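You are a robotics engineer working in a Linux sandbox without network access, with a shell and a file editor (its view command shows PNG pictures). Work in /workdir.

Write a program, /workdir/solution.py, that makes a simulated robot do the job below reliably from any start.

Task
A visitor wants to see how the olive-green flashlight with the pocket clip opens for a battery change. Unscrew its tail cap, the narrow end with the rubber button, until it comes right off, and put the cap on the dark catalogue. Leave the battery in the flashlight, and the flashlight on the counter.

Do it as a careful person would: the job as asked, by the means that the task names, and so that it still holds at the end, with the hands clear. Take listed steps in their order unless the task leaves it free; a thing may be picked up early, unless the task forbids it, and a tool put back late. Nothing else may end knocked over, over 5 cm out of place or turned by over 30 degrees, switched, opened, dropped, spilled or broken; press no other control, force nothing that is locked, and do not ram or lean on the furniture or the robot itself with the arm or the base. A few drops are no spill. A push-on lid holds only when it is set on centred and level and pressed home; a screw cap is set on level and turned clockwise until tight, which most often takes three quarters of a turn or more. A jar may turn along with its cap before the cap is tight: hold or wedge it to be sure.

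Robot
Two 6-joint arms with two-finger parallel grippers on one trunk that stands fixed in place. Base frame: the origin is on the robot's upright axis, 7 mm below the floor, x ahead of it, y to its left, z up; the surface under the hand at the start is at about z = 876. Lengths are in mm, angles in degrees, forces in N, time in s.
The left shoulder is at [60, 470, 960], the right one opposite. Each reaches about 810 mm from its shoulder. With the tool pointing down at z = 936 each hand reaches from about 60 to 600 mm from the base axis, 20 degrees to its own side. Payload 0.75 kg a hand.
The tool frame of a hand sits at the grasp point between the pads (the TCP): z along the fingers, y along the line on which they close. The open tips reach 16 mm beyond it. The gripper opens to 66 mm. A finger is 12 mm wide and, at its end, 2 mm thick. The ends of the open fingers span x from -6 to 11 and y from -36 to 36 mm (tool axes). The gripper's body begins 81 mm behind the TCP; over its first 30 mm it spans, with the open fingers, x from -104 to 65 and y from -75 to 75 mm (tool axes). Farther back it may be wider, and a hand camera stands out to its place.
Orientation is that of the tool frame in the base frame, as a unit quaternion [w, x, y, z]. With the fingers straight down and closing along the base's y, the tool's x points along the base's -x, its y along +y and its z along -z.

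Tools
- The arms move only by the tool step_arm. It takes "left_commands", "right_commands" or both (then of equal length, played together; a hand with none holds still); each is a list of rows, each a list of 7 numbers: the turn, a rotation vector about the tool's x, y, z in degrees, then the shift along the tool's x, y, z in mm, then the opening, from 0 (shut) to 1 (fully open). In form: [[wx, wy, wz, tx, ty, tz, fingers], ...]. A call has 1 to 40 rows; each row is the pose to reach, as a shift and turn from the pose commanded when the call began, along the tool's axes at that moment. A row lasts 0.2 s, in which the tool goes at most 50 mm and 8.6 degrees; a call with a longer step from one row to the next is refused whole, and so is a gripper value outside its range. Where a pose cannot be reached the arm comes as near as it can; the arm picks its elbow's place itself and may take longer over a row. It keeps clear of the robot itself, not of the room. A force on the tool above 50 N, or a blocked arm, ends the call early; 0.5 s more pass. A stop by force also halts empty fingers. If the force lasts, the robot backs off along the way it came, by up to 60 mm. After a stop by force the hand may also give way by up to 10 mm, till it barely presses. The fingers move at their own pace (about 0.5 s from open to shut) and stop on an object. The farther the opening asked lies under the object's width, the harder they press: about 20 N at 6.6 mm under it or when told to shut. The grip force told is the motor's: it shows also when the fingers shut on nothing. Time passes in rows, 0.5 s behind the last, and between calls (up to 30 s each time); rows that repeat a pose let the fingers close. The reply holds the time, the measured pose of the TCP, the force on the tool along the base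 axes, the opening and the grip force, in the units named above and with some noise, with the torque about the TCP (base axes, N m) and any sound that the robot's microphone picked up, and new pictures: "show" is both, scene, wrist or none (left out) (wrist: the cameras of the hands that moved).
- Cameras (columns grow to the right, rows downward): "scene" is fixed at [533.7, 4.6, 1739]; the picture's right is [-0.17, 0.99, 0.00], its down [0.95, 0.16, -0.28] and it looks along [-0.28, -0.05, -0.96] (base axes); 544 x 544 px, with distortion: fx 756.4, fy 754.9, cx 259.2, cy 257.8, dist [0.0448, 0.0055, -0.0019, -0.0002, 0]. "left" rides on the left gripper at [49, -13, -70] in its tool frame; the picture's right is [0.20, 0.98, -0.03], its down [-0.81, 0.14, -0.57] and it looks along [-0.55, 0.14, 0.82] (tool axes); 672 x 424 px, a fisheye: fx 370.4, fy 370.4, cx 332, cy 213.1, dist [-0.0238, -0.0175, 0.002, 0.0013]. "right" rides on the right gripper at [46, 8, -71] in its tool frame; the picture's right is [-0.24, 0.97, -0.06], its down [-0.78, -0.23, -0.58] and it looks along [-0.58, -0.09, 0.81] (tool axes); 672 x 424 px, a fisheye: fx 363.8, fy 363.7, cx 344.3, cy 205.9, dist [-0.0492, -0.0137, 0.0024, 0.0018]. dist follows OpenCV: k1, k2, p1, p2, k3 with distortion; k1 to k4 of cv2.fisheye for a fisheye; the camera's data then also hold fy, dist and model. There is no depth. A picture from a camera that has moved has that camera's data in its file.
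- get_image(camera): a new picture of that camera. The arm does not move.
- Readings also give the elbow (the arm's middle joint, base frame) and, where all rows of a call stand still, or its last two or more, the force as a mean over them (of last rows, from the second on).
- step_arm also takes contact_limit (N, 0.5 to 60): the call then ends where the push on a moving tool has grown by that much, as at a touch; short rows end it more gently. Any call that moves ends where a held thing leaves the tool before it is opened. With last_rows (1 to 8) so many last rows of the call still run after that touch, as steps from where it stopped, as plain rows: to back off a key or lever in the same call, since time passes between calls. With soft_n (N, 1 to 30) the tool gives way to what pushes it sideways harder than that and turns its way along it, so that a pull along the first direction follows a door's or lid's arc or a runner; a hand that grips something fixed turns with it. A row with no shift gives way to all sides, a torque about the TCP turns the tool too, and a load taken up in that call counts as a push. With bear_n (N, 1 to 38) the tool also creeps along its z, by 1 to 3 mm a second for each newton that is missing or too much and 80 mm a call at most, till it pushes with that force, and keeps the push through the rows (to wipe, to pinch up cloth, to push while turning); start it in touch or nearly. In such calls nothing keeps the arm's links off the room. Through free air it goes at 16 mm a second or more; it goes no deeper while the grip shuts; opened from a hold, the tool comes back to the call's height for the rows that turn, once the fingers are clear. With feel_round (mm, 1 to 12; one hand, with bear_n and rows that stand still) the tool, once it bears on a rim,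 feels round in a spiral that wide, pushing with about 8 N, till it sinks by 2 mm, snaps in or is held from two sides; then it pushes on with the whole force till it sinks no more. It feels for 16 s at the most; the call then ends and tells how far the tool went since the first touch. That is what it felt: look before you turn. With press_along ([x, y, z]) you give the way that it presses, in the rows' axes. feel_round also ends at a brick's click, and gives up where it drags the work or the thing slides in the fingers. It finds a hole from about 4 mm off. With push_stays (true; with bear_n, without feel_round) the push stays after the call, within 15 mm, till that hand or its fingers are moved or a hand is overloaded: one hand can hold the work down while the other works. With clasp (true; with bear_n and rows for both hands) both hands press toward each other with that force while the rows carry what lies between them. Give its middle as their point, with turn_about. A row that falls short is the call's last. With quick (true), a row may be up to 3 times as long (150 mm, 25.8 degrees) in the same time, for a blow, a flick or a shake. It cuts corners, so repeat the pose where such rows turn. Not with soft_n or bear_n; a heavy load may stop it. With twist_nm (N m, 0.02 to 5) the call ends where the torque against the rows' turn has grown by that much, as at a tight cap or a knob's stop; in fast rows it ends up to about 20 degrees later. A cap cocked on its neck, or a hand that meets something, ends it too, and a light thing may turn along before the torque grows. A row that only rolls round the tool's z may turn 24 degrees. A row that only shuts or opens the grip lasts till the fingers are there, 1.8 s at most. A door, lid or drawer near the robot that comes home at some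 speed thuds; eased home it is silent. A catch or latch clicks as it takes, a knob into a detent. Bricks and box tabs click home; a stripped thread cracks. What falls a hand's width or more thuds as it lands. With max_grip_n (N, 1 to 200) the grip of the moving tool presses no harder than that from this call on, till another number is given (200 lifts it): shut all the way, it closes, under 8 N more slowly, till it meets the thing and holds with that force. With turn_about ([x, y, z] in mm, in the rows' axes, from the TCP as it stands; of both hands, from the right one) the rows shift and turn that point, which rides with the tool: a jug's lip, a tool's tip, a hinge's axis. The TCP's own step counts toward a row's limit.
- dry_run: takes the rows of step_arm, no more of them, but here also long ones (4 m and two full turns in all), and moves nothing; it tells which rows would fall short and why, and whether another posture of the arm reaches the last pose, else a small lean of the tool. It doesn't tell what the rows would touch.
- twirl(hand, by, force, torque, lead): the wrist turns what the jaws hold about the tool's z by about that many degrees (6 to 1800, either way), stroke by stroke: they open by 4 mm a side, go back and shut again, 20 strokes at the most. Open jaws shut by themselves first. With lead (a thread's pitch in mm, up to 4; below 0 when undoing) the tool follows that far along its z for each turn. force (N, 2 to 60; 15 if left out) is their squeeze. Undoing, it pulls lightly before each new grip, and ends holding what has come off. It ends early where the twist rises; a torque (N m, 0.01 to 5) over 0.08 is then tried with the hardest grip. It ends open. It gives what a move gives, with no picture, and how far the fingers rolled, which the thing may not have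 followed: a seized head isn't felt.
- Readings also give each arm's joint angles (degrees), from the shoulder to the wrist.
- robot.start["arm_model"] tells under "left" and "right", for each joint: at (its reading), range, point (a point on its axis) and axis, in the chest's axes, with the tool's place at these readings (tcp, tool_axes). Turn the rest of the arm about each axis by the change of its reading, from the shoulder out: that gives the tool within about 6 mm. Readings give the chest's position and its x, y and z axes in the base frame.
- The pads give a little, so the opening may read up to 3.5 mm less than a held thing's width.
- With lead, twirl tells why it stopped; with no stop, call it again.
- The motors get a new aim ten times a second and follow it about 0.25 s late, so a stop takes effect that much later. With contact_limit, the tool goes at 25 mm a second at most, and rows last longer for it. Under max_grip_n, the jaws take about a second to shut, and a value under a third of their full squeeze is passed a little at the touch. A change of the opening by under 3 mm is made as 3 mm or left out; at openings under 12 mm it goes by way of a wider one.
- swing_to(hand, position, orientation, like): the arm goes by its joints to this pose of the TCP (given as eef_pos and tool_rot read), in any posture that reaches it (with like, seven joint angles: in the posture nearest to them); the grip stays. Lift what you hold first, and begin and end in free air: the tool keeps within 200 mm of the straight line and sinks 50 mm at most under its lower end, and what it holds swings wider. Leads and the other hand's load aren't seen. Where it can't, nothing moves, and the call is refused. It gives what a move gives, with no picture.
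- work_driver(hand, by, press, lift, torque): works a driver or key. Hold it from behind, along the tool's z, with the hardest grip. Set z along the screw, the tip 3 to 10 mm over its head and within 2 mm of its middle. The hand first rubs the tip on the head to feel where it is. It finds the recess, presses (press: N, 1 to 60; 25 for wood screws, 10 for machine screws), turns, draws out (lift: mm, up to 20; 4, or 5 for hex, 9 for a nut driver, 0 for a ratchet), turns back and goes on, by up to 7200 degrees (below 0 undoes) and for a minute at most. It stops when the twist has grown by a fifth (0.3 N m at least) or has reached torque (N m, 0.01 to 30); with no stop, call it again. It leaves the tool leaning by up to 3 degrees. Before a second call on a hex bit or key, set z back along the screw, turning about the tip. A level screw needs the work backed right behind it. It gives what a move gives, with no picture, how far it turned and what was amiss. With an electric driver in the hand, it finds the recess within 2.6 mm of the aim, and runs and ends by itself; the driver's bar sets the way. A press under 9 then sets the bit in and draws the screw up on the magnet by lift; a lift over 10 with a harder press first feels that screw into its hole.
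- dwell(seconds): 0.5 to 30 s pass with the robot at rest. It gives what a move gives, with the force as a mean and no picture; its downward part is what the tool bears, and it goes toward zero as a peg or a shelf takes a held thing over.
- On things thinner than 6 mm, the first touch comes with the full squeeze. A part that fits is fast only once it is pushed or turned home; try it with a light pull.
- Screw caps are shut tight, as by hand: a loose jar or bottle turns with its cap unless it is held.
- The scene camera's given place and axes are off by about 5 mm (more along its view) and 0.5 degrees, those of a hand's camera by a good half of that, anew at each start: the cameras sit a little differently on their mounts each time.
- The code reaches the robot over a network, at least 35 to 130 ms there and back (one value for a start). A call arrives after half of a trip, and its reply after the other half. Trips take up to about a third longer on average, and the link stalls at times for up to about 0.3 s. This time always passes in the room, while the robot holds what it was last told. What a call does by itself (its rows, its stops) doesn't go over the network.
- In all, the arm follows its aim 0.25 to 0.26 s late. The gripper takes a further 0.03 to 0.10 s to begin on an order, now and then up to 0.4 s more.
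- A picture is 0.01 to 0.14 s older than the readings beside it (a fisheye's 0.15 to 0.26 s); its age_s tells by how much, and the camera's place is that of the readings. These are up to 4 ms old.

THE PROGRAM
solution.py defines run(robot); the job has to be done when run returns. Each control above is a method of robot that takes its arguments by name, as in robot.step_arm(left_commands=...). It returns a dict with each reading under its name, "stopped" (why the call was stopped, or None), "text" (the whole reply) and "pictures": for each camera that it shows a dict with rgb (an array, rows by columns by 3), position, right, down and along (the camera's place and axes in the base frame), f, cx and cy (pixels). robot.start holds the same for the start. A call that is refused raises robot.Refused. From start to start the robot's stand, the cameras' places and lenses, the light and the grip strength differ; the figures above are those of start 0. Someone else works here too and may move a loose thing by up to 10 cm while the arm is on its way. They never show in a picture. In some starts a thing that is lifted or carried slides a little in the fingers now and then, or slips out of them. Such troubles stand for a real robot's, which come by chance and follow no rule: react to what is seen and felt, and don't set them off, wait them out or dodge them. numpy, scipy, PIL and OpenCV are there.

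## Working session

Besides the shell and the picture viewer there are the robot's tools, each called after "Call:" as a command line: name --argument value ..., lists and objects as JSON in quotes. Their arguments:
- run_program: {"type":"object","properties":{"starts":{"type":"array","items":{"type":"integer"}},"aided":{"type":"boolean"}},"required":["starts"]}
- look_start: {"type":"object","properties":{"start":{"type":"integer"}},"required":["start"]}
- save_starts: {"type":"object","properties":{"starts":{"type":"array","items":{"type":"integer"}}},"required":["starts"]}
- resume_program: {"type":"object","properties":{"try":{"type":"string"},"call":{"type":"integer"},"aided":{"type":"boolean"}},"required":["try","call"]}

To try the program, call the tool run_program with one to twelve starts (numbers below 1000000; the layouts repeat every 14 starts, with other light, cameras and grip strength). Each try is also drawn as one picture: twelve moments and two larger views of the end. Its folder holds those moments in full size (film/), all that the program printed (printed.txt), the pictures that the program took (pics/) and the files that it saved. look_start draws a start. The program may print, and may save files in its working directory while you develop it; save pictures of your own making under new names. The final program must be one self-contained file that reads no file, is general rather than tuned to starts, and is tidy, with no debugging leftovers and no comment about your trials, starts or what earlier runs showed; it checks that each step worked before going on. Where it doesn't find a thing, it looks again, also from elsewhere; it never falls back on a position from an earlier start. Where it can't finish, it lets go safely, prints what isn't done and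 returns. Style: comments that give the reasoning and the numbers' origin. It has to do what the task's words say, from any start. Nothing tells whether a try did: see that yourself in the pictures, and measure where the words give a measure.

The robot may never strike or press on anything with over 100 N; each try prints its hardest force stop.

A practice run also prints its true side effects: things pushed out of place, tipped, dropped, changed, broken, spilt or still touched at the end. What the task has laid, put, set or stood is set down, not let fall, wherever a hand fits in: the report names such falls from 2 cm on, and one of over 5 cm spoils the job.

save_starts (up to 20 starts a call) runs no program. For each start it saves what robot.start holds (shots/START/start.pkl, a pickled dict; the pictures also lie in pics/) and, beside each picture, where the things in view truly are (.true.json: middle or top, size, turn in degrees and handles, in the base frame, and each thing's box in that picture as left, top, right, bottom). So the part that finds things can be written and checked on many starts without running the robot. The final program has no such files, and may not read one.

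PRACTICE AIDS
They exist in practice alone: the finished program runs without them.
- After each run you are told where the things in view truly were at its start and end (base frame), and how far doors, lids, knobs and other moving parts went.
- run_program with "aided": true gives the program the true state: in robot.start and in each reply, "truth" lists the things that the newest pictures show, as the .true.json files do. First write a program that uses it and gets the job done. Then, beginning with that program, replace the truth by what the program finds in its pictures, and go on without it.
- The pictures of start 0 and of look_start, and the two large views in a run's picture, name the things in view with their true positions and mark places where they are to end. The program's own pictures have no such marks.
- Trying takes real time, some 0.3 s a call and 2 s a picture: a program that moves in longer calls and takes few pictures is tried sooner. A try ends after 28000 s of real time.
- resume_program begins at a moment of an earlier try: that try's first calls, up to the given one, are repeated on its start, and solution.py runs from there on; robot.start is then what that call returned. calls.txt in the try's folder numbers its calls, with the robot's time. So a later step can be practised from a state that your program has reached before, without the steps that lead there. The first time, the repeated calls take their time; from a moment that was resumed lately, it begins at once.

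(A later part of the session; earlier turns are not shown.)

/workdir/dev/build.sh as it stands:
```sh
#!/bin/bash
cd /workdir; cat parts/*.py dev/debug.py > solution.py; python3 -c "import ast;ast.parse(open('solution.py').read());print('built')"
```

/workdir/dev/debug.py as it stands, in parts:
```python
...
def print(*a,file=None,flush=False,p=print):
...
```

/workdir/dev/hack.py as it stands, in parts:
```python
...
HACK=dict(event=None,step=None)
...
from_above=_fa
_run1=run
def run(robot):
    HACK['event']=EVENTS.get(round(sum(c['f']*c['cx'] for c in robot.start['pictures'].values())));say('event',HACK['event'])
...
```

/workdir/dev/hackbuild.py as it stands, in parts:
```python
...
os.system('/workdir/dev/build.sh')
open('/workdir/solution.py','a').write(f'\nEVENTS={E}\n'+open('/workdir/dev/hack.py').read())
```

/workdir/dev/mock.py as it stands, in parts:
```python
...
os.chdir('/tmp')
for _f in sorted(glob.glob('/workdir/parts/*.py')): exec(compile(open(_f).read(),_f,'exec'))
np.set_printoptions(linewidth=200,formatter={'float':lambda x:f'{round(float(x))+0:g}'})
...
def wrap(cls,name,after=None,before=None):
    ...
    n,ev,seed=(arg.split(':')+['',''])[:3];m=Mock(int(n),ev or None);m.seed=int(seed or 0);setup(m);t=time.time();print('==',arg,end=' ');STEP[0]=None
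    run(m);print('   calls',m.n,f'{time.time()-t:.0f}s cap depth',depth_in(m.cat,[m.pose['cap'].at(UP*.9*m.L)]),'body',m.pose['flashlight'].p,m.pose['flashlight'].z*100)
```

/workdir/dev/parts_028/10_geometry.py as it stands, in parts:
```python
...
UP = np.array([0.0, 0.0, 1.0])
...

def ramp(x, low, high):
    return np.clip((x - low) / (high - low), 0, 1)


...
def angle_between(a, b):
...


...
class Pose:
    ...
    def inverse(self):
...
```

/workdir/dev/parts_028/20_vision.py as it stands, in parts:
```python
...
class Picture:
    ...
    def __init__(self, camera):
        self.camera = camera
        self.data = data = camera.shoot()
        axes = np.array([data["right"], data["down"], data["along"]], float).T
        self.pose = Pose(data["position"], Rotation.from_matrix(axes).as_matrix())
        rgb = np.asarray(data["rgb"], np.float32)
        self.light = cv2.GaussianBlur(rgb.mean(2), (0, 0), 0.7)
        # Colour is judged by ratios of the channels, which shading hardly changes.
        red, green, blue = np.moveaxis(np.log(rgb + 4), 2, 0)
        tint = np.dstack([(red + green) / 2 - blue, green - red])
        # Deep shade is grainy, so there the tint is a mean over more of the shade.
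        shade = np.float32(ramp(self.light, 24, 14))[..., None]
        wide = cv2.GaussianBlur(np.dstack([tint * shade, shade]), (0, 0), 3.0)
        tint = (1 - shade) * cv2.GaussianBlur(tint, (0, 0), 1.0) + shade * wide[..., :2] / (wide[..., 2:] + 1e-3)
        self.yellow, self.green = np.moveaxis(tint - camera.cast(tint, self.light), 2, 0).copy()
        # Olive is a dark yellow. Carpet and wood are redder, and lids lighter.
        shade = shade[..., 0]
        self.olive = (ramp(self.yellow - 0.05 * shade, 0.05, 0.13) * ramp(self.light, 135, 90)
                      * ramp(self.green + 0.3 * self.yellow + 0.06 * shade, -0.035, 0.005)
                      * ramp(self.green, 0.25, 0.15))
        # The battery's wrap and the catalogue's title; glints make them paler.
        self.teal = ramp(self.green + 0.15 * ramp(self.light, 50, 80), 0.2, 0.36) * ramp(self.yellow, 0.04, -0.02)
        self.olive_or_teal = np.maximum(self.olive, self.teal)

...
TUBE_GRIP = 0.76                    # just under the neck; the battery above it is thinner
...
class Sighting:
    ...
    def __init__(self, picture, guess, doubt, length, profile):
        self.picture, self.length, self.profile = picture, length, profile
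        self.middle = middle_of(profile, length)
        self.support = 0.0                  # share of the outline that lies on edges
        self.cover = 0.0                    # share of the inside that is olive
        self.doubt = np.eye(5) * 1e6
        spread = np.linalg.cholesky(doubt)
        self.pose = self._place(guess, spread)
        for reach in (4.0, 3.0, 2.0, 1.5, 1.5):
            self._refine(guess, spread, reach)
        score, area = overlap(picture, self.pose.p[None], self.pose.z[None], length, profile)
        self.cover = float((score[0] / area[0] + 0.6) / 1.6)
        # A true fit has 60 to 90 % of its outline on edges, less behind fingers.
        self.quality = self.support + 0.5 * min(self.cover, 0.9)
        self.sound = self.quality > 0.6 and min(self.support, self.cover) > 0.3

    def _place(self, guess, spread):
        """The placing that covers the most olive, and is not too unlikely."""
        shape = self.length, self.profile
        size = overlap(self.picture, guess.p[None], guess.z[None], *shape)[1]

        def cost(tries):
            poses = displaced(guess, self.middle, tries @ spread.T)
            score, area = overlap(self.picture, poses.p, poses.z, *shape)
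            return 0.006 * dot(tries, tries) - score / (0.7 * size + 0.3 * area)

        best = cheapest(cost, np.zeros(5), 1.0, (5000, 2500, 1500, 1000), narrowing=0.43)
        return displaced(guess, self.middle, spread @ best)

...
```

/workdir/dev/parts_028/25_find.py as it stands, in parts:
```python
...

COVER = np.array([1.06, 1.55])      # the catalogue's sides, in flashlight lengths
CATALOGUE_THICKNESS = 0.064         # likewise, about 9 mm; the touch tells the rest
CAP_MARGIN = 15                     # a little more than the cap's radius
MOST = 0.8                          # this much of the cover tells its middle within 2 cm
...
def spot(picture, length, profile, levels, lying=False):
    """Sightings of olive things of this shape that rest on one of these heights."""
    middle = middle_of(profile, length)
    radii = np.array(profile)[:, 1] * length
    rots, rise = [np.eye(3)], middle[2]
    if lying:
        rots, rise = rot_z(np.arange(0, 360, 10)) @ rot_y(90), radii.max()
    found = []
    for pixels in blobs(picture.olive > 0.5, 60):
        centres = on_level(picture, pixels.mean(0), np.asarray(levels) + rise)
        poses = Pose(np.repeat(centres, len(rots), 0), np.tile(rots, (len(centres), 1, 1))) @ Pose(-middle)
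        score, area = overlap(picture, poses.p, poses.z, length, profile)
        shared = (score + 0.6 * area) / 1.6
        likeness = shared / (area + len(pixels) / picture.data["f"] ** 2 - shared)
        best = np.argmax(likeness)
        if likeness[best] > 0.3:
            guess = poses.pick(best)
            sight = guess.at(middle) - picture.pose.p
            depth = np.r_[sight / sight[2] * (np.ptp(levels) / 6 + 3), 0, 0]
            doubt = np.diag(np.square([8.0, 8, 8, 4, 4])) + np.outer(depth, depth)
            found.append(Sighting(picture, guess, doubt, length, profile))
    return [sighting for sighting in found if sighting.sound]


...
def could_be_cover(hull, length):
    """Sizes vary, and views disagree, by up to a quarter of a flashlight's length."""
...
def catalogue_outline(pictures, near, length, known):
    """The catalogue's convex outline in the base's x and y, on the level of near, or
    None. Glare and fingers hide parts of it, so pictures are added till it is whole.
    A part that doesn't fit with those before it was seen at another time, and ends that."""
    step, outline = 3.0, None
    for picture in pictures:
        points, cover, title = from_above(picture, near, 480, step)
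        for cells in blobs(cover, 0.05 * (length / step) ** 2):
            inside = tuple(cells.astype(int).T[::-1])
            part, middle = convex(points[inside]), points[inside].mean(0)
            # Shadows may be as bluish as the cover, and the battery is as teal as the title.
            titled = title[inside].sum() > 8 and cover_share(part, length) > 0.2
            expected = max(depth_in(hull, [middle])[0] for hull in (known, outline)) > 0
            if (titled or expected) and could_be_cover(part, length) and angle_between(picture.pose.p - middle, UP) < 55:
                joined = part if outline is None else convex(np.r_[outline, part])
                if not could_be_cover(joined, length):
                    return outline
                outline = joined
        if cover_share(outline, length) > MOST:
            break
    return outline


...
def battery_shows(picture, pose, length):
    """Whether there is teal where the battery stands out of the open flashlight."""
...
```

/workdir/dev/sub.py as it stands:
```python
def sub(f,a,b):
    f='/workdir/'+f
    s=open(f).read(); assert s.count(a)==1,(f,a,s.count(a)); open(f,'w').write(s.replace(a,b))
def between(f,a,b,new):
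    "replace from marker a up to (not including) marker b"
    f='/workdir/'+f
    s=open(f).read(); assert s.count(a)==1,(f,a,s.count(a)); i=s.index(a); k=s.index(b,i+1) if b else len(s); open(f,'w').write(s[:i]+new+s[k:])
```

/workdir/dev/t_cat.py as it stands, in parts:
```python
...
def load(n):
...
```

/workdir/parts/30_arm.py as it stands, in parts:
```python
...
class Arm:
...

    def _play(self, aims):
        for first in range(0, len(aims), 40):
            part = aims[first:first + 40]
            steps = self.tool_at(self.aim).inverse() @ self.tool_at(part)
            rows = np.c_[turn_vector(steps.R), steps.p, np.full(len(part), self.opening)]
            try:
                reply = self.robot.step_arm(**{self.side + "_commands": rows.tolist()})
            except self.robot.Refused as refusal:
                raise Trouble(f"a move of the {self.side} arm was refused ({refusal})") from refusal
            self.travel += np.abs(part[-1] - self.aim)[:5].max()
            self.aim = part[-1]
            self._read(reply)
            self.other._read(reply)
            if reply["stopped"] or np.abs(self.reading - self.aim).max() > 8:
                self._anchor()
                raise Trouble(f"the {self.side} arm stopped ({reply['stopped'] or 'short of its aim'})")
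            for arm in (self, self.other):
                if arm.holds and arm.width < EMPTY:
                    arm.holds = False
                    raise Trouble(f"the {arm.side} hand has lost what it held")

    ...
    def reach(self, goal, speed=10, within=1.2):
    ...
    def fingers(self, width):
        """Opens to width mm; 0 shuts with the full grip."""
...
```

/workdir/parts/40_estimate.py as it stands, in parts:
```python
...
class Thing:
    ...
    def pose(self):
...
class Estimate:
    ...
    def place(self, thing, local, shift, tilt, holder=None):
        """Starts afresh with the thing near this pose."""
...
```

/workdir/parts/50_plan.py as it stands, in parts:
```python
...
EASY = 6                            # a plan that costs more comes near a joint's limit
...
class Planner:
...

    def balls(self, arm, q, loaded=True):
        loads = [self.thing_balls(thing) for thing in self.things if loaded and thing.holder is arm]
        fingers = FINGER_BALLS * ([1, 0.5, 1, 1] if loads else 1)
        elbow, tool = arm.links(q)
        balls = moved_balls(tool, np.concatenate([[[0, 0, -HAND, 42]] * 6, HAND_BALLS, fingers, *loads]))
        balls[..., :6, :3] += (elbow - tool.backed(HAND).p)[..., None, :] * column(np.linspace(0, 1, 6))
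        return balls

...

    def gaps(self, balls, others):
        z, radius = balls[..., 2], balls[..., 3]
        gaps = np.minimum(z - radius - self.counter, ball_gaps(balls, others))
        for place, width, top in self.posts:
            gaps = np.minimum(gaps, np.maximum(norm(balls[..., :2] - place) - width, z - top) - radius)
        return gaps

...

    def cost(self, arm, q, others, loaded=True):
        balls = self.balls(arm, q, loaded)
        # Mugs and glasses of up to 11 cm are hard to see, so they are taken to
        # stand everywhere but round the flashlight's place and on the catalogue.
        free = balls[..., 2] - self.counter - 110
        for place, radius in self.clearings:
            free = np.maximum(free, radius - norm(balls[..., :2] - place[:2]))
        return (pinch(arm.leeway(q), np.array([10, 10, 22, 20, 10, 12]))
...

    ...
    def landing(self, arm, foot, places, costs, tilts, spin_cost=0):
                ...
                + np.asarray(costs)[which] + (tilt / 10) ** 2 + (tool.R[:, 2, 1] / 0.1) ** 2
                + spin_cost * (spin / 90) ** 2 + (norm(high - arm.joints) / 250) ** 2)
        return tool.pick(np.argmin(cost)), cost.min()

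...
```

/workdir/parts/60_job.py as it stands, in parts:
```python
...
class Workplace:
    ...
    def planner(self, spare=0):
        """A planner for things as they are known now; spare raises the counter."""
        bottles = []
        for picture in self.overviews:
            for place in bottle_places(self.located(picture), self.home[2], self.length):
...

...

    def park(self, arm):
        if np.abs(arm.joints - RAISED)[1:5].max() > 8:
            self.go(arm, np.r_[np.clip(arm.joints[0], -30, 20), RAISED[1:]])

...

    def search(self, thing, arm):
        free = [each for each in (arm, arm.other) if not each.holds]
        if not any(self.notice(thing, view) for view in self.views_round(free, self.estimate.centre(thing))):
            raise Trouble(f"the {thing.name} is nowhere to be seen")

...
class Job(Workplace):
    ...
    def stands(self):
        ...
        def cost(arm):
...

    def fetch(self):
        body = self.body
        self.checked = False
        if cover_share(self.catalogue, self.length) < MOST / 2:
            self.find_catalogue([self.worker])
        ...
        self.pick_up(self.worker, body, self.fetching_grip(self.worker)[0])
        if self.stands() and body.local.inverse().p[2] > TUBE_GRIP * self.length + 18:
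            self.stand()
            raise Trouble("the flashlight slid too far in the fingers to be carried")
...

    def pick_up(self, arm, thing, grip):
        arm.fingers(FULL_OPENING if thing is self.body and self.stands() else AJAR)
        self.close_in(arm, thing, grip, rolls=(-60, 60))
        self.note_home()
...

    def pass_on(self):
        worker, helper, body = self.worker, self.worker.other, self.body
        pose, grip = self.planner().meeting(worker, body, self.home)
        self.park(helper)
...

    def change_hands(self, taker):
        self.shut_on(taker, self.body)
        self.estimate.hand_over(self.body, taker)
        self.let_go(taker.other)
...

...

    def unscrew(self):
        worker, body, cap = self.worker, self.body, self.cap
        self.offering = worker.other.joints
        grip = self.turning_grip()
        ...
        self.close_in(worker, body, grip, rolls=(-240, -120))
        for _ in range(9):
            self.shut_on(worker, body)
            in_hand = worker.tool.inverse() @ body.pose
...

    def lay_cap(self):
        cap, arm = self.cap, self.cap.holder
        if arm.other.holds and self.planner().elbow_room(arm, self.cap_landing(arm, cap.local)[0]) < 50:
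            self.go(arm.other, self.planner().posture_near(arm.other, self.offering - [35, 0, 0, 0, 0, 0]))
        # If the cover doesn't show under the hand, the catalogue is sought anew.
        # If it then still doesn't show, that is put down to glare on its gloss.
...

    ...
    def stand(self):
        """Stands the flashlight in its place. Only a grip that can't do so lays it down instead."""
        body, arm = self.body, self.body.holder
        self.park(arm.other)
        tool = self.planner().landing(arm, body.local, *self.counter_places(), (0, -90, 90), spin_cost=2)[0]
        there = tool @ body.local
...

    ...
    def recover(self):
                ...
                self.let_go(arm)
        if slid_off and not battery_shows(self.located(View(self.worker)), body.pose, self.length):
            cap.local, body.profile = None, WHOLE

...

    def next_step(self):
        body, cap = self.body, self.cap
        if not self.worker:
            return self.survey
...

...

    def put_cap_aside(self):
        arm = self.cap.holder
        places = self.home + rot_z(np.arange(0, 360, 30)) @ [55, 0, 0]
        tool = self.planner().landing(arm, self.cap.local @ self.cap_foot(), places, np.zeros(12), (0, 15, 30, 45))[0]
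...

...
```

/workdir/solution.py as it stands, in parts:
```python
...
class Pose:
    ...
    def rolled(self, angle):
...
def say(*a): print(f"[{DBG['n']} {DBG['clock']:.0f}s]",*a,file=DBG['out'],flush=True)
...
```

```bash
cd /workdir && cat > parts/00_head.py <<'EOF'
"""Unscrews the olive flashlight's tail cap and puts it on the dark catalogue.

The flashlight stands on its lens. Its cap is tight, so one hand has to hold it
while the other turns, but on the counter often only one hand reaches it. Hence:

1. Both arms look round for the flashlight and the catalogue.
2. The worker, the hand that reaches both, lifts the flashlight and gives it to the
   other hand, which holds it by its head, tail up so that the battery stays in.
3. The worker turns the cap, stroke by stroke, till a light pull shows it is free.
4. It sets the cap down on the catalogue, by touch.
5. It takes the flashlight back and stands it where it stood.
6. It looks at both parts, and fetches again what isn't where it belongs.

The arms' readings are off by more than the fingers have room round the flashlight.
So pictures steer every grip, and a filter learns from them how far off the readings are.
"""

EOF
cat > /tmp/ed.py <<'EOF'
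exec(open('/workdir/dev/sub.py').read())
G,V,F,A,E,P,J=['parts/'+n+'.py' for n in '10_geometry 20_vision 25_find 30_arm 40_estimate 50_plan 60_job'.split()]
sub(G,'''def ramp(x, low, high):
''','''def ramp(x, low, high):
    """A soft threshold: 0 at low and 1 at high."""
''')
sub(V,'''        # Olive is a dark yellow. Carpet and wood are redder, and lids lighter.
''','''        # Olive is a dark yellow. Carpet and wood are redder, and lids lighter.
        # Each bound lies between the paint's tint and that of the nearest other colour.
''')
sub(V,'''        # A true fit has 60 to 90 % of its outline on edges, less behind fingers.
''','''        # Most of a true outline lies on edges, but fingers may hide more than half of it.
''')
sub(V,'''        """The placing that covers the most olive, and is not too unlikely."""
''','''        """The placing that covers the most olive. One that lies three standard
        deviations off has to cover 5 % more than the guess."""
''')
sub(F,'''COVER = np.array([1.06, 1.55])      # the catalogue's sides, in flashlight lengths
CATALOGUE_THICKNESS = 0.064         # likewise, about 9 mm; the touch tells the rest
''','''# Sizes are in flashlight lengths, as measured in pictures, so they hold at any scale.
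COVER = np.array([1.06, 1.55])      # the catalogue's sides
CATALOGUE_THICKNESS = 0.064         # about 9 mm; the touch tells the rest
''')
sub(F,'''        likeness = shared /''','''        # The area that shape and patch have in common, over that of both together.
        likeness = shared /''')
sub(F,'''            if (titled or expected) and could_be_cover(part, length) and angle_between(picture.pose.p - middle, UP) < 55:
''','''            # In a flat view a small error of the level would shift it far.
            steep = angle_between(picture.pose.p - middle, UP) < 55
            if (titled or expected) and steep and could_be_cover(part, length):
''')
sub(A,'''    def _play(self, aims):
''','''    def _play(self, aims):
        """Commands these postures, a row each, and checks that the arm got there
        and that both hands still hold what they held."""
''')
sub(P,'''    def gaps(self, balls, others):
''','''    def gaps(self, balls, others):
        """For each ball the gap to the counter, the posts and the other balls."""
''')
sub(P,'''    def balls(self, arm, q, loaded=True):
''','''    def balls(self, arm, q, loaded=True):
        """Balls round the forearm, the hand and what it holds."""
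''')
sub(P,'''    def cost(self, arm, q, others, loaded=True):
''','''    def cost(self, arm, q, others, loaded=True):
        """How near a posture comes to the joints' limits and to things. A gap is easy
        from 40 mm on, which is what readings and sightings may be off together."""
''')
sub(J,'''    def park(self, arm):
''','''    def park(self, arm):
        """Raises the arm on its own side, out of the other one's way."""
''')
sub(J,'''        bottles = []
        for picture in self.overviews:''','''        # Lids that are seen within a bottle's width of each other are one bottle's.
        bottles = []
        for picture in self.overviews:''')
sub(J,'''    def search(self, thing, arm):
''','''    def search(self, thing, arm):
        """Looks for a thing from ever other places, with each hand that is free."""
''')
sub(J,'''    def fetch(self):
        body = self.body
''','''    def fetch(self):
        """Picks up the flashlight, once it is known which hand reaches the catalogue too."""
        body = self.body
''')
sub(J,'''        if self.stands() and body.local.inverse().p[2] > TUBE_GRIP * self.length + 18:
''','''        # After a slide of 18 mm the pads have nothing but the cap or the neck.
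        if self.stands() and body.local.inverse().p[2] > TUBE_GRIP * self.length + 18:
''')
sub(J,'''    def pick_up(self, arm, thing, grip):
''','''    def pick_up(self, arm, thing, grip):
        """Close to the counter the fingers are only ajar, so that a slight tilt doesn't ground one."""
''')
sub(J,'''    def pass_on(self):
''','''    def pass_on(self):
        """Gives the flashlight to the other hand, at a place that both reach."""
''')
sub(J,'''    def change_hands(self, taker):
''','''    def change_hands(self, taker):
        """The giver lets go only when the taker's opening shows that it has the flashlight."""
''')
sub(J,'''    def unscrew(self):
''','''    def unscrew(self):
        """Turns the cap counter-clockwise till it is free, and lifts it off the battery."""
''')
sub(J,'''        for _ in range(9):
''','''        # Nine strokes make seven turns, more than any thread of this length has.
        for _ in range(9):
''')
sub(J,'''    def lay_cap(self):
        cap, arm = self.cap, self.cap.holder
''','''    def lay_cap(self):
        """Sets the cap on the catalogue. If the other arm is in the way, its waist
        first turns out by 35 degrees, which takes its hand 30 cm aside."""
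        cap, arm = self.cap, self.cap.holder
''')
sub(J,'''        if slid_off and not battery_shows(''','''        # Fingers that lost the cap right at the flashlight may have slid off it, with the cap still on.
        if slid_off and not battery_shows(''')
sub(J,'''    def next_step(self):
''','''    def next_step(self):
        """What is to be done next follows from where the parts are, also after a mishap."""
''')
sub(J,'''    def put_cap_aside(self):
''','''    def put_cap_aside(self):
        """Sets the cap on the free counter round the flashlight's place."""
''')
import glob
for f in sorted(glob.glob('/workdir/parts/*.py')):
    s=open(f).read().rstrip('\n')
    open(f,'w').write(s+('\n' if '60_' in f else '\n\n' if '00_' in f else '\n\n\n'))
EOF
python3 /tmp/ed.py; dev/build.sh; awk 'length>120{print FILENAME":"FNR": "length}' parts/*.py; python3 -m pycodestyle --max-line-length=120 <(cat parts/*.py) 2>&1 | head -3; python3 - <<'EOF'
import ast,re,glob
s=''.join(open(f).read() for f in sorted(glob.glob('/workdir/parts/*.py')))
t=ast.parse(s)
names=[n.name for n in ast.walk(t) if isinstance(n,(ast.FunctionDef,ast.ClassDef))]+[x.id for n in t.body if isinstance(n,ast.Assign) for tg in n.targets for x in ast.walk(tg) if isinstance(x,ast.Name)]
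names+=[n.attr for n in ast.walk(t) if isinstance(n,ast.Attribute) and isinstance(n.ctx,ast.Store)]
for n in set(names):
    if len(re.findall(r'\b'+n+r'\b',s))<2: print('unused',n)
for f in ast.walk(t):
    if isinstance(f,ast.FunctionDef):
        st={n.id for n in ast.walk(f) if isinstance(n,ast.Name) and isinstance(n.ctx,ast.Store)}|{a.arg for a in f.args.args}
        ld={n.id for n in ast.walk(f) if isinstance(n,ast.Name) and isinstance(n.ctx,ast.Load)}
        if st-ld-{'_','self'}: print(f.name,st-ld)
EOF
```

```text
built
python3.13: No module named pycodestyle
unused __matmul__
unused run
```

```bash
cd /workdir && OMP_NUM_THREADS=1 python3 dev/mock.py 10 | cut -c1-250; cat parts/*.py > solution.py && python3 -c "import ast;ast.parse(open('solution.py').read());print('clean build ok')" && grep -c "dev only" solution.py; wc -l solution.py; head -30 solution.py
```

```text
== 10 FETCH PASS_ON [meet [418 -44 989] tilt 22] UNSCREW [land r 1.7 lean 0] LAY_CAP [land r 1.6 lean 0] [land r 1.2 lean 0] TAKE_BACK STAND [land r 0.6 lean 45] CHECK Done.
   calls 109 12s cap depth [69] body [497 46 880] [0 0 100]
clean build ok
0
1767 solution.py
"""Unscrews the olive flashlight's tail cap and puts it on the dark catalogue.

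The flashlight stands on its lens. Its cap is tight, so one hand has to hold it
while the other turns, but on the counter often only one hand reaches it. Hence:

1. Both arms look round for the flashlight and the catalogue.
2. The worker, the hand that reaches both, lifts the flashlight and gives it to the
   other hand, which holds it by its head, tail up so that the battery stays in.
3. The worker turns the cap, stroke by stroke, till a light pull shows it is free.
4. It sets the cap down on the catalogue, by touch.
5. It takes the flashlight back and stands it where it stood.
6. It looks at both parts, and fetches again what isn't where it belongs.

The arms' readings are off by more than the fingers have room round the flashlight.
So pictures steer every grip, and a filter learns from them how far off the readings are.
"""

import itertools

import cv2
import numpy as np
from scipy.spatial.transform import Rotation

UP = np.array([0.0, 0.0, 1.0])


class Trouble(Exception):
    """A step did not work; the message says what was seen or felt."""
```

Call:
run_program --starts '[3010,3011,3012,3013,3015,3017]'

```text
start 3010: the program ran to its end; ended at 342 s after 178 calls; force stops 0; side effects: none; picture: runs/029_start3010/film.png
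truly, at the start (base frame, mm): slim clip flashlight middle [490.0, -44.0, 929.0], turned -14.0 degrees; finch flashlight tail switch middle [490.0, -44.0, 1008.0], slid to -0.0 (shut 0.0, open 2.0); tail cap middle [490.0, -44.0, 995.0], turned -14.0 degrees; bound catalogue middle [437.0, -221.0, 880.0], turned -93.0 degrees; lid middle [502.0, -461.0, 1071.0], turned -103.0 degrees; lid middle [638.0, -369.0, 1071.0], turned -58.0 degrees; water bottle middle [502.0, -461.0, 975.0], turned -103.0 degrees; water bottle middle [638.0, -369.0, 975.0], turned -58.0 degrees
truly, at the end (base frame, mm): slim clip flashlight middle [489.0, -47.0, 929.0], turned -4.0 degrees; lid middle [502.0, -461.0, 1071.0], turned -103.0 degrees; lid middle [638.0, -369.0, 1071.0], turned -58.0 degrees
truly, parts that move: finch flashlight tail switch slides from 0 (shut) to 2 (open) mm: -0 at the start, -0 to -0 on the way, -0 at the end; finch flashlight pocket clip turns from 0 (shut) to 6 (open) degrees: -0 at the start, -0 to -0 on the way, -0 at the end; wren flashlight tail switch slides from 0 (shut) to 2 (open) mm: -0 at the start, -0 to -0 on the way, -0 at the end; flashlights drawer slides from 0 (shut) to 353 (open) mm: 43.9 at the start, 43.9 to 43.9 on the way, 43.9 at the end; kite flashlight pocket clip turns from 0 (shut) to 6 (open) degrees: -0 at the start, -0 to -0 on the way, -0 at the end; vole flashlight tail switch slides from 0 (shut) to 2 (open) mm: -0 at the start, -0 to -0 on the way, -0 at the end
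Done.

start 3011: the program ran to its end; ended at 323 s after 163 calls; force stops 0; side effects: none; picture: runs/029_start3011/film.png
truly, at the start (base frame, mm): slim clip flashlight middle [578.0, 30.0, 921.0], turned 9.0 degrees; finch flashlight tail switch middle [578.0, 30.0, 1000.0], slid to -0.0 (shut 0.0, open 2.0); tail cap middle [578.0, 30.0, 987.0], turned 9.0 degrees; bound catalogue middle [536.0, -143.0, 871.0], turned -87.0 degrees; finch flashlight pocket clip middle [580.0, 17.0, 948.0], turned to -0.0 degrees (shut 0.0, open 6.0); lid middle [586.0, -335.0, 1063.0], turned -152.0 degrees; water bottle middle [586.0, -335.0, 967.0], turned -152.0 degrees
truly, at the end (base frame, mm): slim clip flashlight middle [578.0, 29.0, 921.0], turned 3.0 degrees; lid middle [586.0, -335.0, 1063.0], turned -152.0 degrees
truly, parts that move: finch flashlight tail switch slides from 0 (shut) to 2 (open) mm: -0 at the start, -0 to -0 on the way, -0 at the end; finch flashlight pocket clip turns from 0 (shut) to 6 (open) degrees: -0 at the start, -0 to -0 on the way, -0 at the end; wren flashlight tail switch slides from 0 (shut) to 2 (open) mm: -0 at the start, -0 to -0 on the way, -0 at the end; tester contact arm turns from 0 (shut) to 100 (open) degrees: -0 at the start, -0 to -0 on the way, -0 at the end; heron flashlight tail switch slides from 0 (shut) to 2 (open) mm: -0 at the start, -0 to -0 on the way, -0 at the end; stoat flashlight tail switch slides from 0 (shut) to 2 (open) mm: -0 at the start, -0 to -0 on the way, -0 at the end
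Done.

start 3012: the program ran to its end; ended at 313 s after 159 calls; force stops 0; side effects: none; picture: runs/029_start3012/film.png
truly, at the start (base frame, mm): slim clip flashlight middle [118.0, 836.0, 1024.0], turned 82.0 degrees; lid middle [-37.0, 815.0, 1182.0], turned 130.0 degrees; tail cap middle [118.0, 836.0, 1097.0], turned 82.0 degrees; water bottle middle [-37.0, 815.0, 1075.0], turned 130.0 degrees; finch flashlight pocket clip middle [132.0, 834.0, 1054.0], turned to -0.0 degrees (shut 0.0, open 6.0); bound catalogue middle [286.0, 776.0, 969.0], turned -6.0 degrees; spec card middle [140.0, 1088.0, 1002.0], turned -4.0 degrees; spec card middle [-40.0, 1107.0, 1002.0], turned -5.0 degrees
truly, at the end (base frame, mm): slim clip flashlight middle [115.0, 840.0, 1024.0], turned 94.0 degrees; finch flashlight tail switch middle [292.0, 740.0, 1001.0], slid to -0.0 (shut 0.0, open 3.0); tail cap middle [292.0, 740.0, 986.0], turned 172.0 degrees; battery middle [115.0, 840.0, 1064.0], turned 130.0 degrees; finch flashlight pocket clip middle [129.0, 841.0, 1054.0], turned to -0.0 degrees (shut 0.0, open 6.0)
truly, parts that move: finch flashlight pocket clip turns from 0 (shut) to 6 (open) degrees: -0 at the start, -0 to -0 on the way, -0 at the end; finch flashlight tail switch slides from 0 (shut) to 3 (open) mm: -0 at the start, -0 to -0 on the way, -0 at the end; wren flashlight tail switch slides from 0 (shut) to 3 (open) mm: -0 at the start, -0 to -0 on the way, -0 at the end; stoat flashlight tail switch slides from 0 (shut) to 3 (open) mm: -0 at the start, -0 to -0 on the way, -0 at the end; flashlights drawer slides from 0 (shut) to 396 (open) mm: 0 at the start, 0 to 0 on the way, 0 at the end
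Done.

start 3013: the program ran to its end; ended at 373 s after 193 calls; force stops 0; side effects: none; picture: runs/029_start3013/film.png
truly, at the start (base frame, mm): slim clip flashlight middle [598.0, 116.0, 1050.0], turned -8.0 degrees; lid middle [620.0, 293.0, 1212.0], turned 159.0 degrees; water bottle middle [620.0, 293.0, 1102.0], turned 159.0 degrees; battery tester middle [663.0, -611.0, 1038.0], turned -50.0 degrees; tester contact arm middle [704.0, -577.0, 1131.0], turned to -0.0 degrees (shut 0.0, open 100.0)
truly, at the end (base frame, mm): slim clip flashlight middle [599.0, 116.0, 1050.0], turned -18.0 degrees; lid middle [620.0, 293.0, 1212.0], turned 159.0 degrees; water bottle middle [620.0, 293.0, 1102.0], turned 159.0 degrees
truly, parts that move: tester contact arm turns from 0 (shut) to 100 (open) degrees: -0 at the start, -0 to -0 on the way, -0 at the end; finch flashlight tail switch slides from 0 (shut) to 3 (open) mm: -0 at the start, -0 to -0 on the way, -0 at the end; finch flashlight pocket clip turns from 0 (shut) to 6 (open) degrees: -0 at the start, -0 to -0 on the way, -0 at the end; wren flashlight tail switch slides from 0 (shut) to 3 (open) mm: -0 at the start, -0 to -0 on the way, -0 at the end; heron flashlight tail switch slides from 0 (shut) to 3 (open) mm: -0 at the start, -0 to -0 on the way, -0 at the end; stoat flashlight tail switch slides from 0 (shut) to 3 (open) mm: -0 at the start, -0 to -0 on the way, -0 at the end
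Done.

start 3015: the program ran to its end; ended at 336 s after 169 calls; force stops 0; side effects: none; picture: runs/029_start3015/film.png
truly, at the start (base frame, mm): slim clip flashlight middle [147.0, -842.0, 1050.0], turned -77.0 degrees; finch flashlight tail switch middle [147.0, -842.0, 1140.0], slid to -0.0 (shut 0.0, open 3.0); tail cap middle [147.0, -842.0, 1125.0], turned -77.0 degrees; lid middle [277.0, -779.0, 1212.0], turned 12.0 degrees; lid middle [267.0, -645.0, 1212.0], turned 127.0 degrees; water bottle middle [277.0, -779.0, 1102.0], turned 12.0 degrees; water bottle middle [267.0, -645.0, 1102.0], turned 127.0 degrees; bound catalogue middle [-49.0, -829.0, 994.0], turned -174.0 degrees; tumbler middle [-292.0, -789.0, 1037.0], turned -79.0 degrees; spec card middle [163.0, -1109.0, 1028.0], turned -172.0 degrees
truly, at the end (base frame, mm): slim clip flashlight middle [144.0, -844.0, 1050.0], turned -85.0 degrees; lid middle [267.0, -645.0, 1212.0], turned 127.0 degrees; lid middle [277.0, -779.0, 1212.0], turned 12.0 degrees; water bottle middle [267.0, -645.0, 1102.0], turned 127.0 degrees; water bottle middle [277.0, -779.0, 1102.0], turned 12.0 degrees; battery middle [144.0, -843.0, 1091.0], turned -81.0 degrees; finch flashlight pocket clip middle [130.0, -845.0, 1080.0], turned to -0.0 degrees (shut 0.0, open 6.0)
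truly, parts that move: finch flashlight tail switch slides from 0 (shut) to 3 (open) mm: -0 at the start, -0 to -0 on the way, -0 at the end; finch flashlight pocket clip turns from 0 (shut) to 6 (open) degrees: -0 at the start, -0 to -0 on the way, -0 at the end; wren flashlight tail switch slides from 0 (shut) to 3 (open) mm: -0 at the start, -0 to -0 on the way, -0 at the end
Done.

start 3017: the program ran to its end; ended at 334 s after 172 calls; force stops 0; side effects: none; picture: runs/029_start3017/film.png
truly, at the start (base frame, mm): slim clip flashlight middle [520.0, 31.0, 914.0], turned 13.0 degrees; finch flashlight tail switch middle [520.0, 31.0, 993.0], slid to -0.0 (shut 0.0, open 2.0); tail cap middle [520.0, 31.0, 980.0], turned 13.0 degrees; bound catalogue middle [483.0, -140.0, 865.0], turned -88.0 degrees; lid middle [662.0, 50.0, 1056.0], turned 71.0 degrees; water bottle middle [662.0, 50.0, 960.0], turned 71.0 degrees
truly, at the end (base frame, mm): slim clip flashlight middle [520.0, 33.0, 914.0], turned 21.0 degrees
truly, parts that move: finch flashlight tail switch slides from 0 (shut) to 2 (open) mm: -0 at the start, -0 to -0 on the way, -0 at the end; finch flashlight pocket clip turns from 0 (shut) to 6 (open) degrees: -0 at the start, -0 to -0 on the way, -0 at the end; wren flashlight tail switch slides from 0 (shut) to 2 (open) mm: -0 at the start, -0 to -0 on the way, -0 at the end; tester contact arm turns from 0 (shut) to 100 (open) degrees: -0 at the start, -0 to -0 on the way, -0 at the end
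Done.
```

View /workdir/runs/029_start3013/film.png

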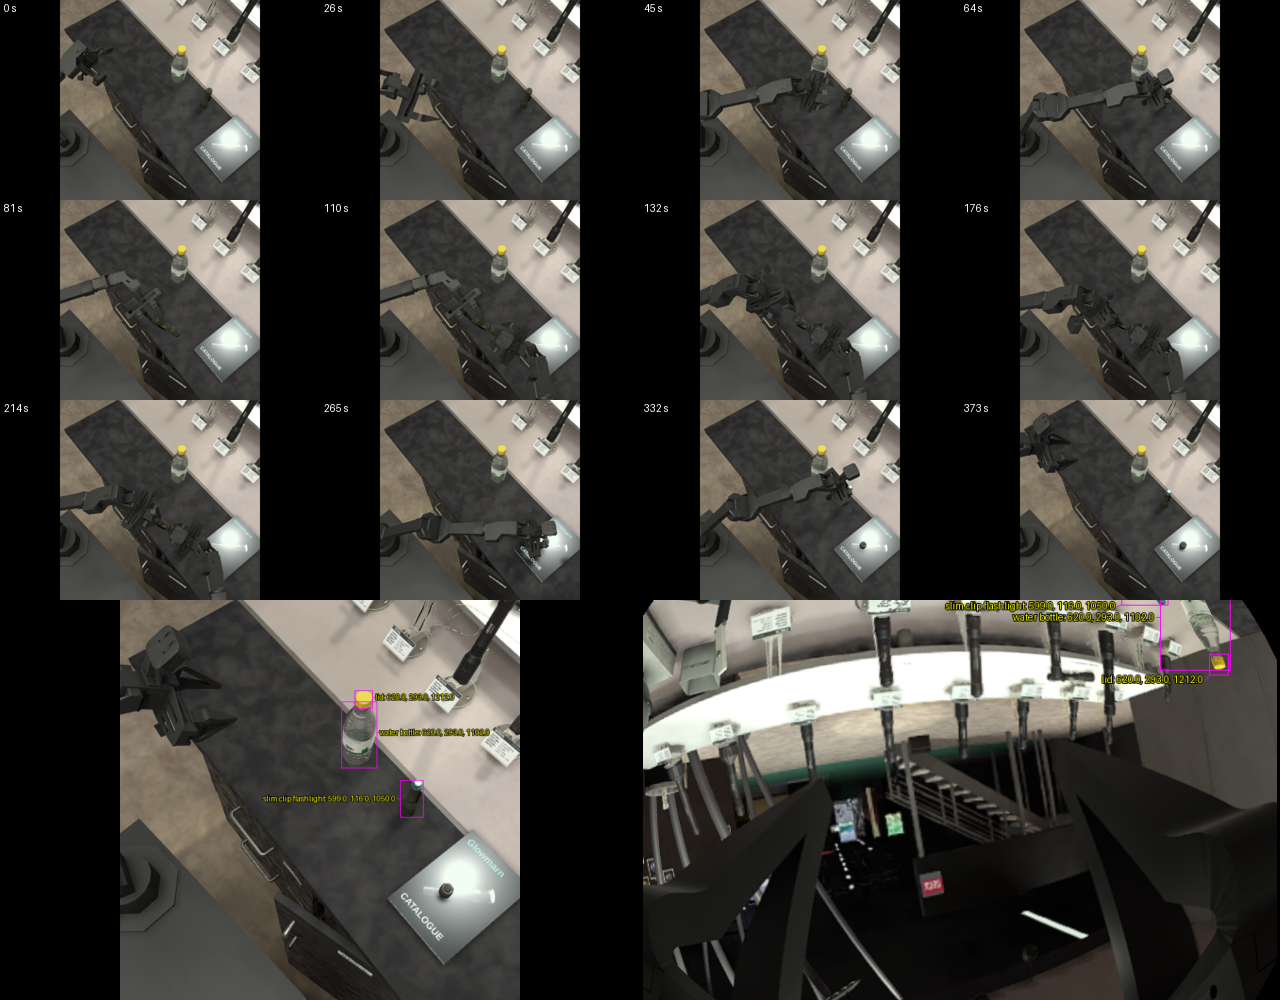

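```bash
cd /workdir && cp solution.py dev/good3.py; ls runs/029_start3013 runs/029_start3013/pics runs/029_start3013/film | head -90
```

```text
runs/029_start3013:
calls.txt
film
film.png
pics
printed.txt
solution.py

runs/029_start3013/film:
00_0s.png
01_26s.png
02_45s.png
03_64s.png
04_81s.png
05_110s.png
06_132s.png
07_176s.png
08_214s.png
09_265s.png
10_332s.png
11_373s.png

runs/029_start3013/pics:
000_left.json
000_left.png
000_right.json
000_right.png
000_scene.json
000_scene.png
006_left.json
006_left.png
008_left.json
008_left.png
010_left.json
010_left.png
013_left.json
013_left.png
017_right.json
017_right.png
019_right.json
019_right.png
021_right.json
021_right.png
024_right.json
024_right.png
025_scene.json
025_scene.png
028_left.json
028_left.png
030_left.json
030_left.png
034_left.json
034_left.png
038_left.json
038_left.png
041_left.json
041_left.png
043_left.json
043_left.png
046_left.json
046_left.png
056_left.json
056_left.png
059_left.json
059_left.png
063_right.json
063_right.png
066_right.json
066_right.png
068_right.json
068_right.png
073_right.json
073_right.png
077_right.json
077_right.png
085_left.json
085_left.png
090_left.json
090_left.png
092_left.json
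092_left.png
095_left.json
095_left.png
097_left.json
097_left.png
113_left.json
113_left.png
124_left.json
124_left.png
138_left.json
```

```bash
cd /workdir && cat > dev/ends.py <<'EOF'
import sys,glob
from PIL import Image,ImageDraw
R=sys.argv[1:];W=480
M=Image.new('RGB',(W*3,W*((len(R)+2)//3)))
for i,r in enumerate(R):
    im=Image.open(sorted(glob.glob(r+'/film/*'))[-1]).convert('RGB');im.thumbnail((W,W)) if max(im.size)>W else None
    if max(im.size)<W: im=im.resize((W,W*im.size[1]//im.size[0]),Image.LANCZOS)
    ImageDraw.Draw(im).text((4,4),r.split('_')[-1],fill='yellow');M.paste(im,(i%3*W,i//3*W))
M.save('/workdir/dev/m0.png')
EOF
python3 dev/ends.py runs/029*
```

```text
(no output)
```

View /workdir/dev/m0.png

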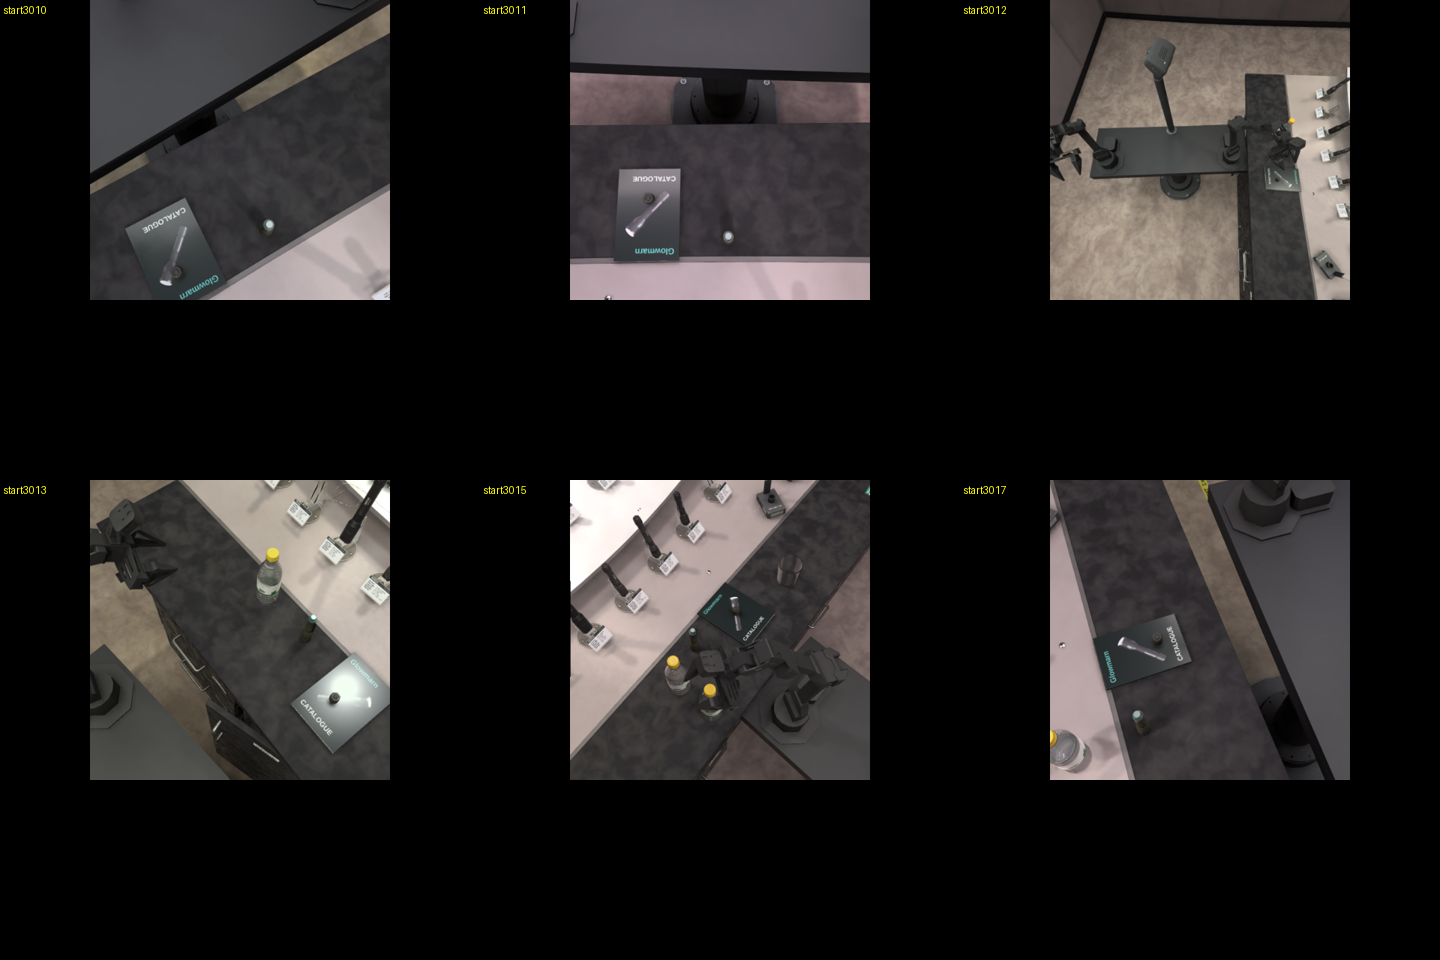

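```bash
cd /workdir && sed -i "s/;im.thumbnail((W,W)) if max(im.size)>W else None/;w,h=im.size;im=im.crop(((w-h)\/\/2,0,(w+h)\/\/2,h)).resize((W,W),Image.LANCZOS)/; s/W=480/W=400/" dev/ends.py && python3 - <<'EOF'
import pickle,glob
o=[]
for r in sorted(glob.glob('runs/02[4-8]*')):
    L=pickle.load(open(r+'/log.pkl','rb'))
    T=[t for l in L for t in l[1].get('truth',[]) if t['name']=='slim clip flashlight']
    if T: o.append(f"{r[5:].replace('start','')}:{(T[-1]['yaw']-T[0]['yaw']+180)%360-180:.0f}")
print(' '.join(o))
EOF
grep -h event runs/028*/dbg.txt; ls runs | grep 028 | tr '\n' ' '; ls shots | tr '\n' ' '
```

```text
024_1:17 024_10:7 024_2:2 024_3:-21 024_5:10 025_1000:-1 025_1001:10 025_1002:1 025_1003:-1 025_1004:11 025_1005:21 025_1006:11 025_1007:-10 025_1008:7 025_1009:2 025_1011:-8 025_1012:10 026_2002:-11 026_2003:15 026_2004:6 026_2005:-9 026_2006:27 026_2007:13 026_2008:-22 026_2009:18 026_2010:-8 026_2011:4 026_2014:-10 026_2015:-3 027_14:5 027_15:3 027_16:2 027_18:-9 027_19:11 027_20:0 027_28:11 027_35:-27 028_14:5 028_15:18 028_16:-77 028_18:7 028_19:1 028_20:1 028_28:11 028_35:122
[0 0s] event ('drop', 'pass_on', 65, 1)
[0 0s] event ('drop', 'pass_on', 65, 1)
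[0 0s] event ('drop', 'pass_on', 65, 1)
[0 0s] event ('drop', 'lay_cap', -90, 1)
[0 0s] event ('move', [60, 60, 0])
[0 0s] event ('drop', 'stand', -50, 1)
[0 0s] event ('cat', [-30, -95, 0])
[0 0s] event ('move', [-25, 25, 0])
028_start14 028_start15 028_start16 028_start18 028_start19 028_start20 028_start28 028_start35 0 1 10 1000 1001 1002 1003 1004 1005 1006 1007 1008 1009 1010 1011 1012 1013 11 12 13 14 15 16 17 18 19 2 20 22 25 28 29 3 30 31 32 34 35 36 37 38 39 4 40 41 47 5 50000 50001 50002 50003 50004 50005 6 61 7 75 8 89 9 
```

```bash
cd /workdir && sed -i "s/m.pose\['flashlight'\].z\*100)$/m.pose['flashlight'].z*100,'yaw',round(bearing(m.pose['flashlight'].R[:,0])))/" dev/mock.py && OMP_NUM_THREADS=1 python3 dev/mock.py 0 1 2 3 4 5 9 10 11 12 20 | grep -o 'yaw.*' | tr '\n' ' '; echo; sed -i 's/spin_cost=2)/spin_cost=30)/' parts/60_job.py;  OMP_NUM_THREADS=1 python3 dev/mock.py 0 1 2 3 4 5 9 10 11 12 20 | grep -oE 'yaw.*|STAND.*' | tr '\n' ' '
```

```text
yaw 0 yaw 10 yaw -10 yaw -11 yaw 0 yaw 20 yaw 0 yaw 10 yaw 20 yaw 10 yaw 0 
STAND [land r 0.2 lean 20] CHECK Done. yaw 0 STAND [land r 1.5 lean 55] CHECK Done. yaw 0 STAND [land l 0.4 lean 0] CHECK Done. yaw 0 STAND [land l 1.7 lean 45] CHECK Done. yaw -11 STAND [land l 0.2 lean 10] CHECK Done. yaw 0 STAND [land r 0.8 lean 10] CHECK Done. yaw 0 STAND [land r 0.2 lean 15] CHECK Done. yaw 0 STAND [land r 0.9 lean 45] CHECK Done. yaw 10 STAND [land r 1.4 lean 50] CHECK Done. yaw 10 STAND [land r 0.6 lean 30] CHECK Done. yaw 1 STAND [land l 0.1 lean 15] CHECK Done. yaw 0 
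```

```bash
cd /workdir && cat > /tmp/ed.py <<'EOF'
exec(open('/workdir/dev/sub.py').read())
J='parts/60_job.py';P='parts/50_plan.py'
sub(J,'spin_cost=30)','spin_cost=EASY)')
sub(J,'''"""Stands the flashlight in its place. Only a grip that can't do so lays it down instead."""''',
'''"""Stands the flashlight in its place, turned as it was. Only a grip that can't stand it lays it down."""''')
sub(P,'spin_cost * (spin / 90) ** 2','spin_cost * np.minimum((spin / 40) ** 2, 1)')
sub('dev/hack.py','_run1=run\n','''def _spun(j):
    ev=HACK['event']
    if ev and ev[0]=='spin':
        HACK['event']=None;say('** SPIN');j.body.local=j.body.local.rolled(ev[1])
wrap(Job,'stand',None,_spun)
_run1=run
''')
EOF
python3 /tmp/ed.py && OMP_NUM_THREADS=1 python3 dev/mock.py 5 | cut -c1-250 && python3 dev/hackbuild.py "{35:('move',[-25,25,0]),18:('drop','lay_cap',-90,1),16:('drop','pass_on',65,1),32:('spin',70),29:('move',[20,-10,0]),38:('drop','pass_on',65,1),31:('drop','lay_cap',-90,1)}" && tail -5 solution.py
```

```text
== 5 FETCH PASS_ON [meet [329 -118 1109] tilt 34] UNSCREW [land r 1.6 lean 0] LAY_CAP [land r 1.6 lean 0] [land r 1.2 lean 0] TAKE_BACK STAND [land r 0.8 lean 10] CHECK Done.
   calls 111 13s cap depth [75] body [147 -840 994] [0 0 100] yaw 0
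built
wrap(Job,'stand',None,_spun)
_run1=run
def run(robot):
    HACK['event']=EVENTS.get(round(sum(c['f']*c['cx'] for c in robot.start['pictures'].values())));say('event',HACK['event'])
    _run1(robot)
```

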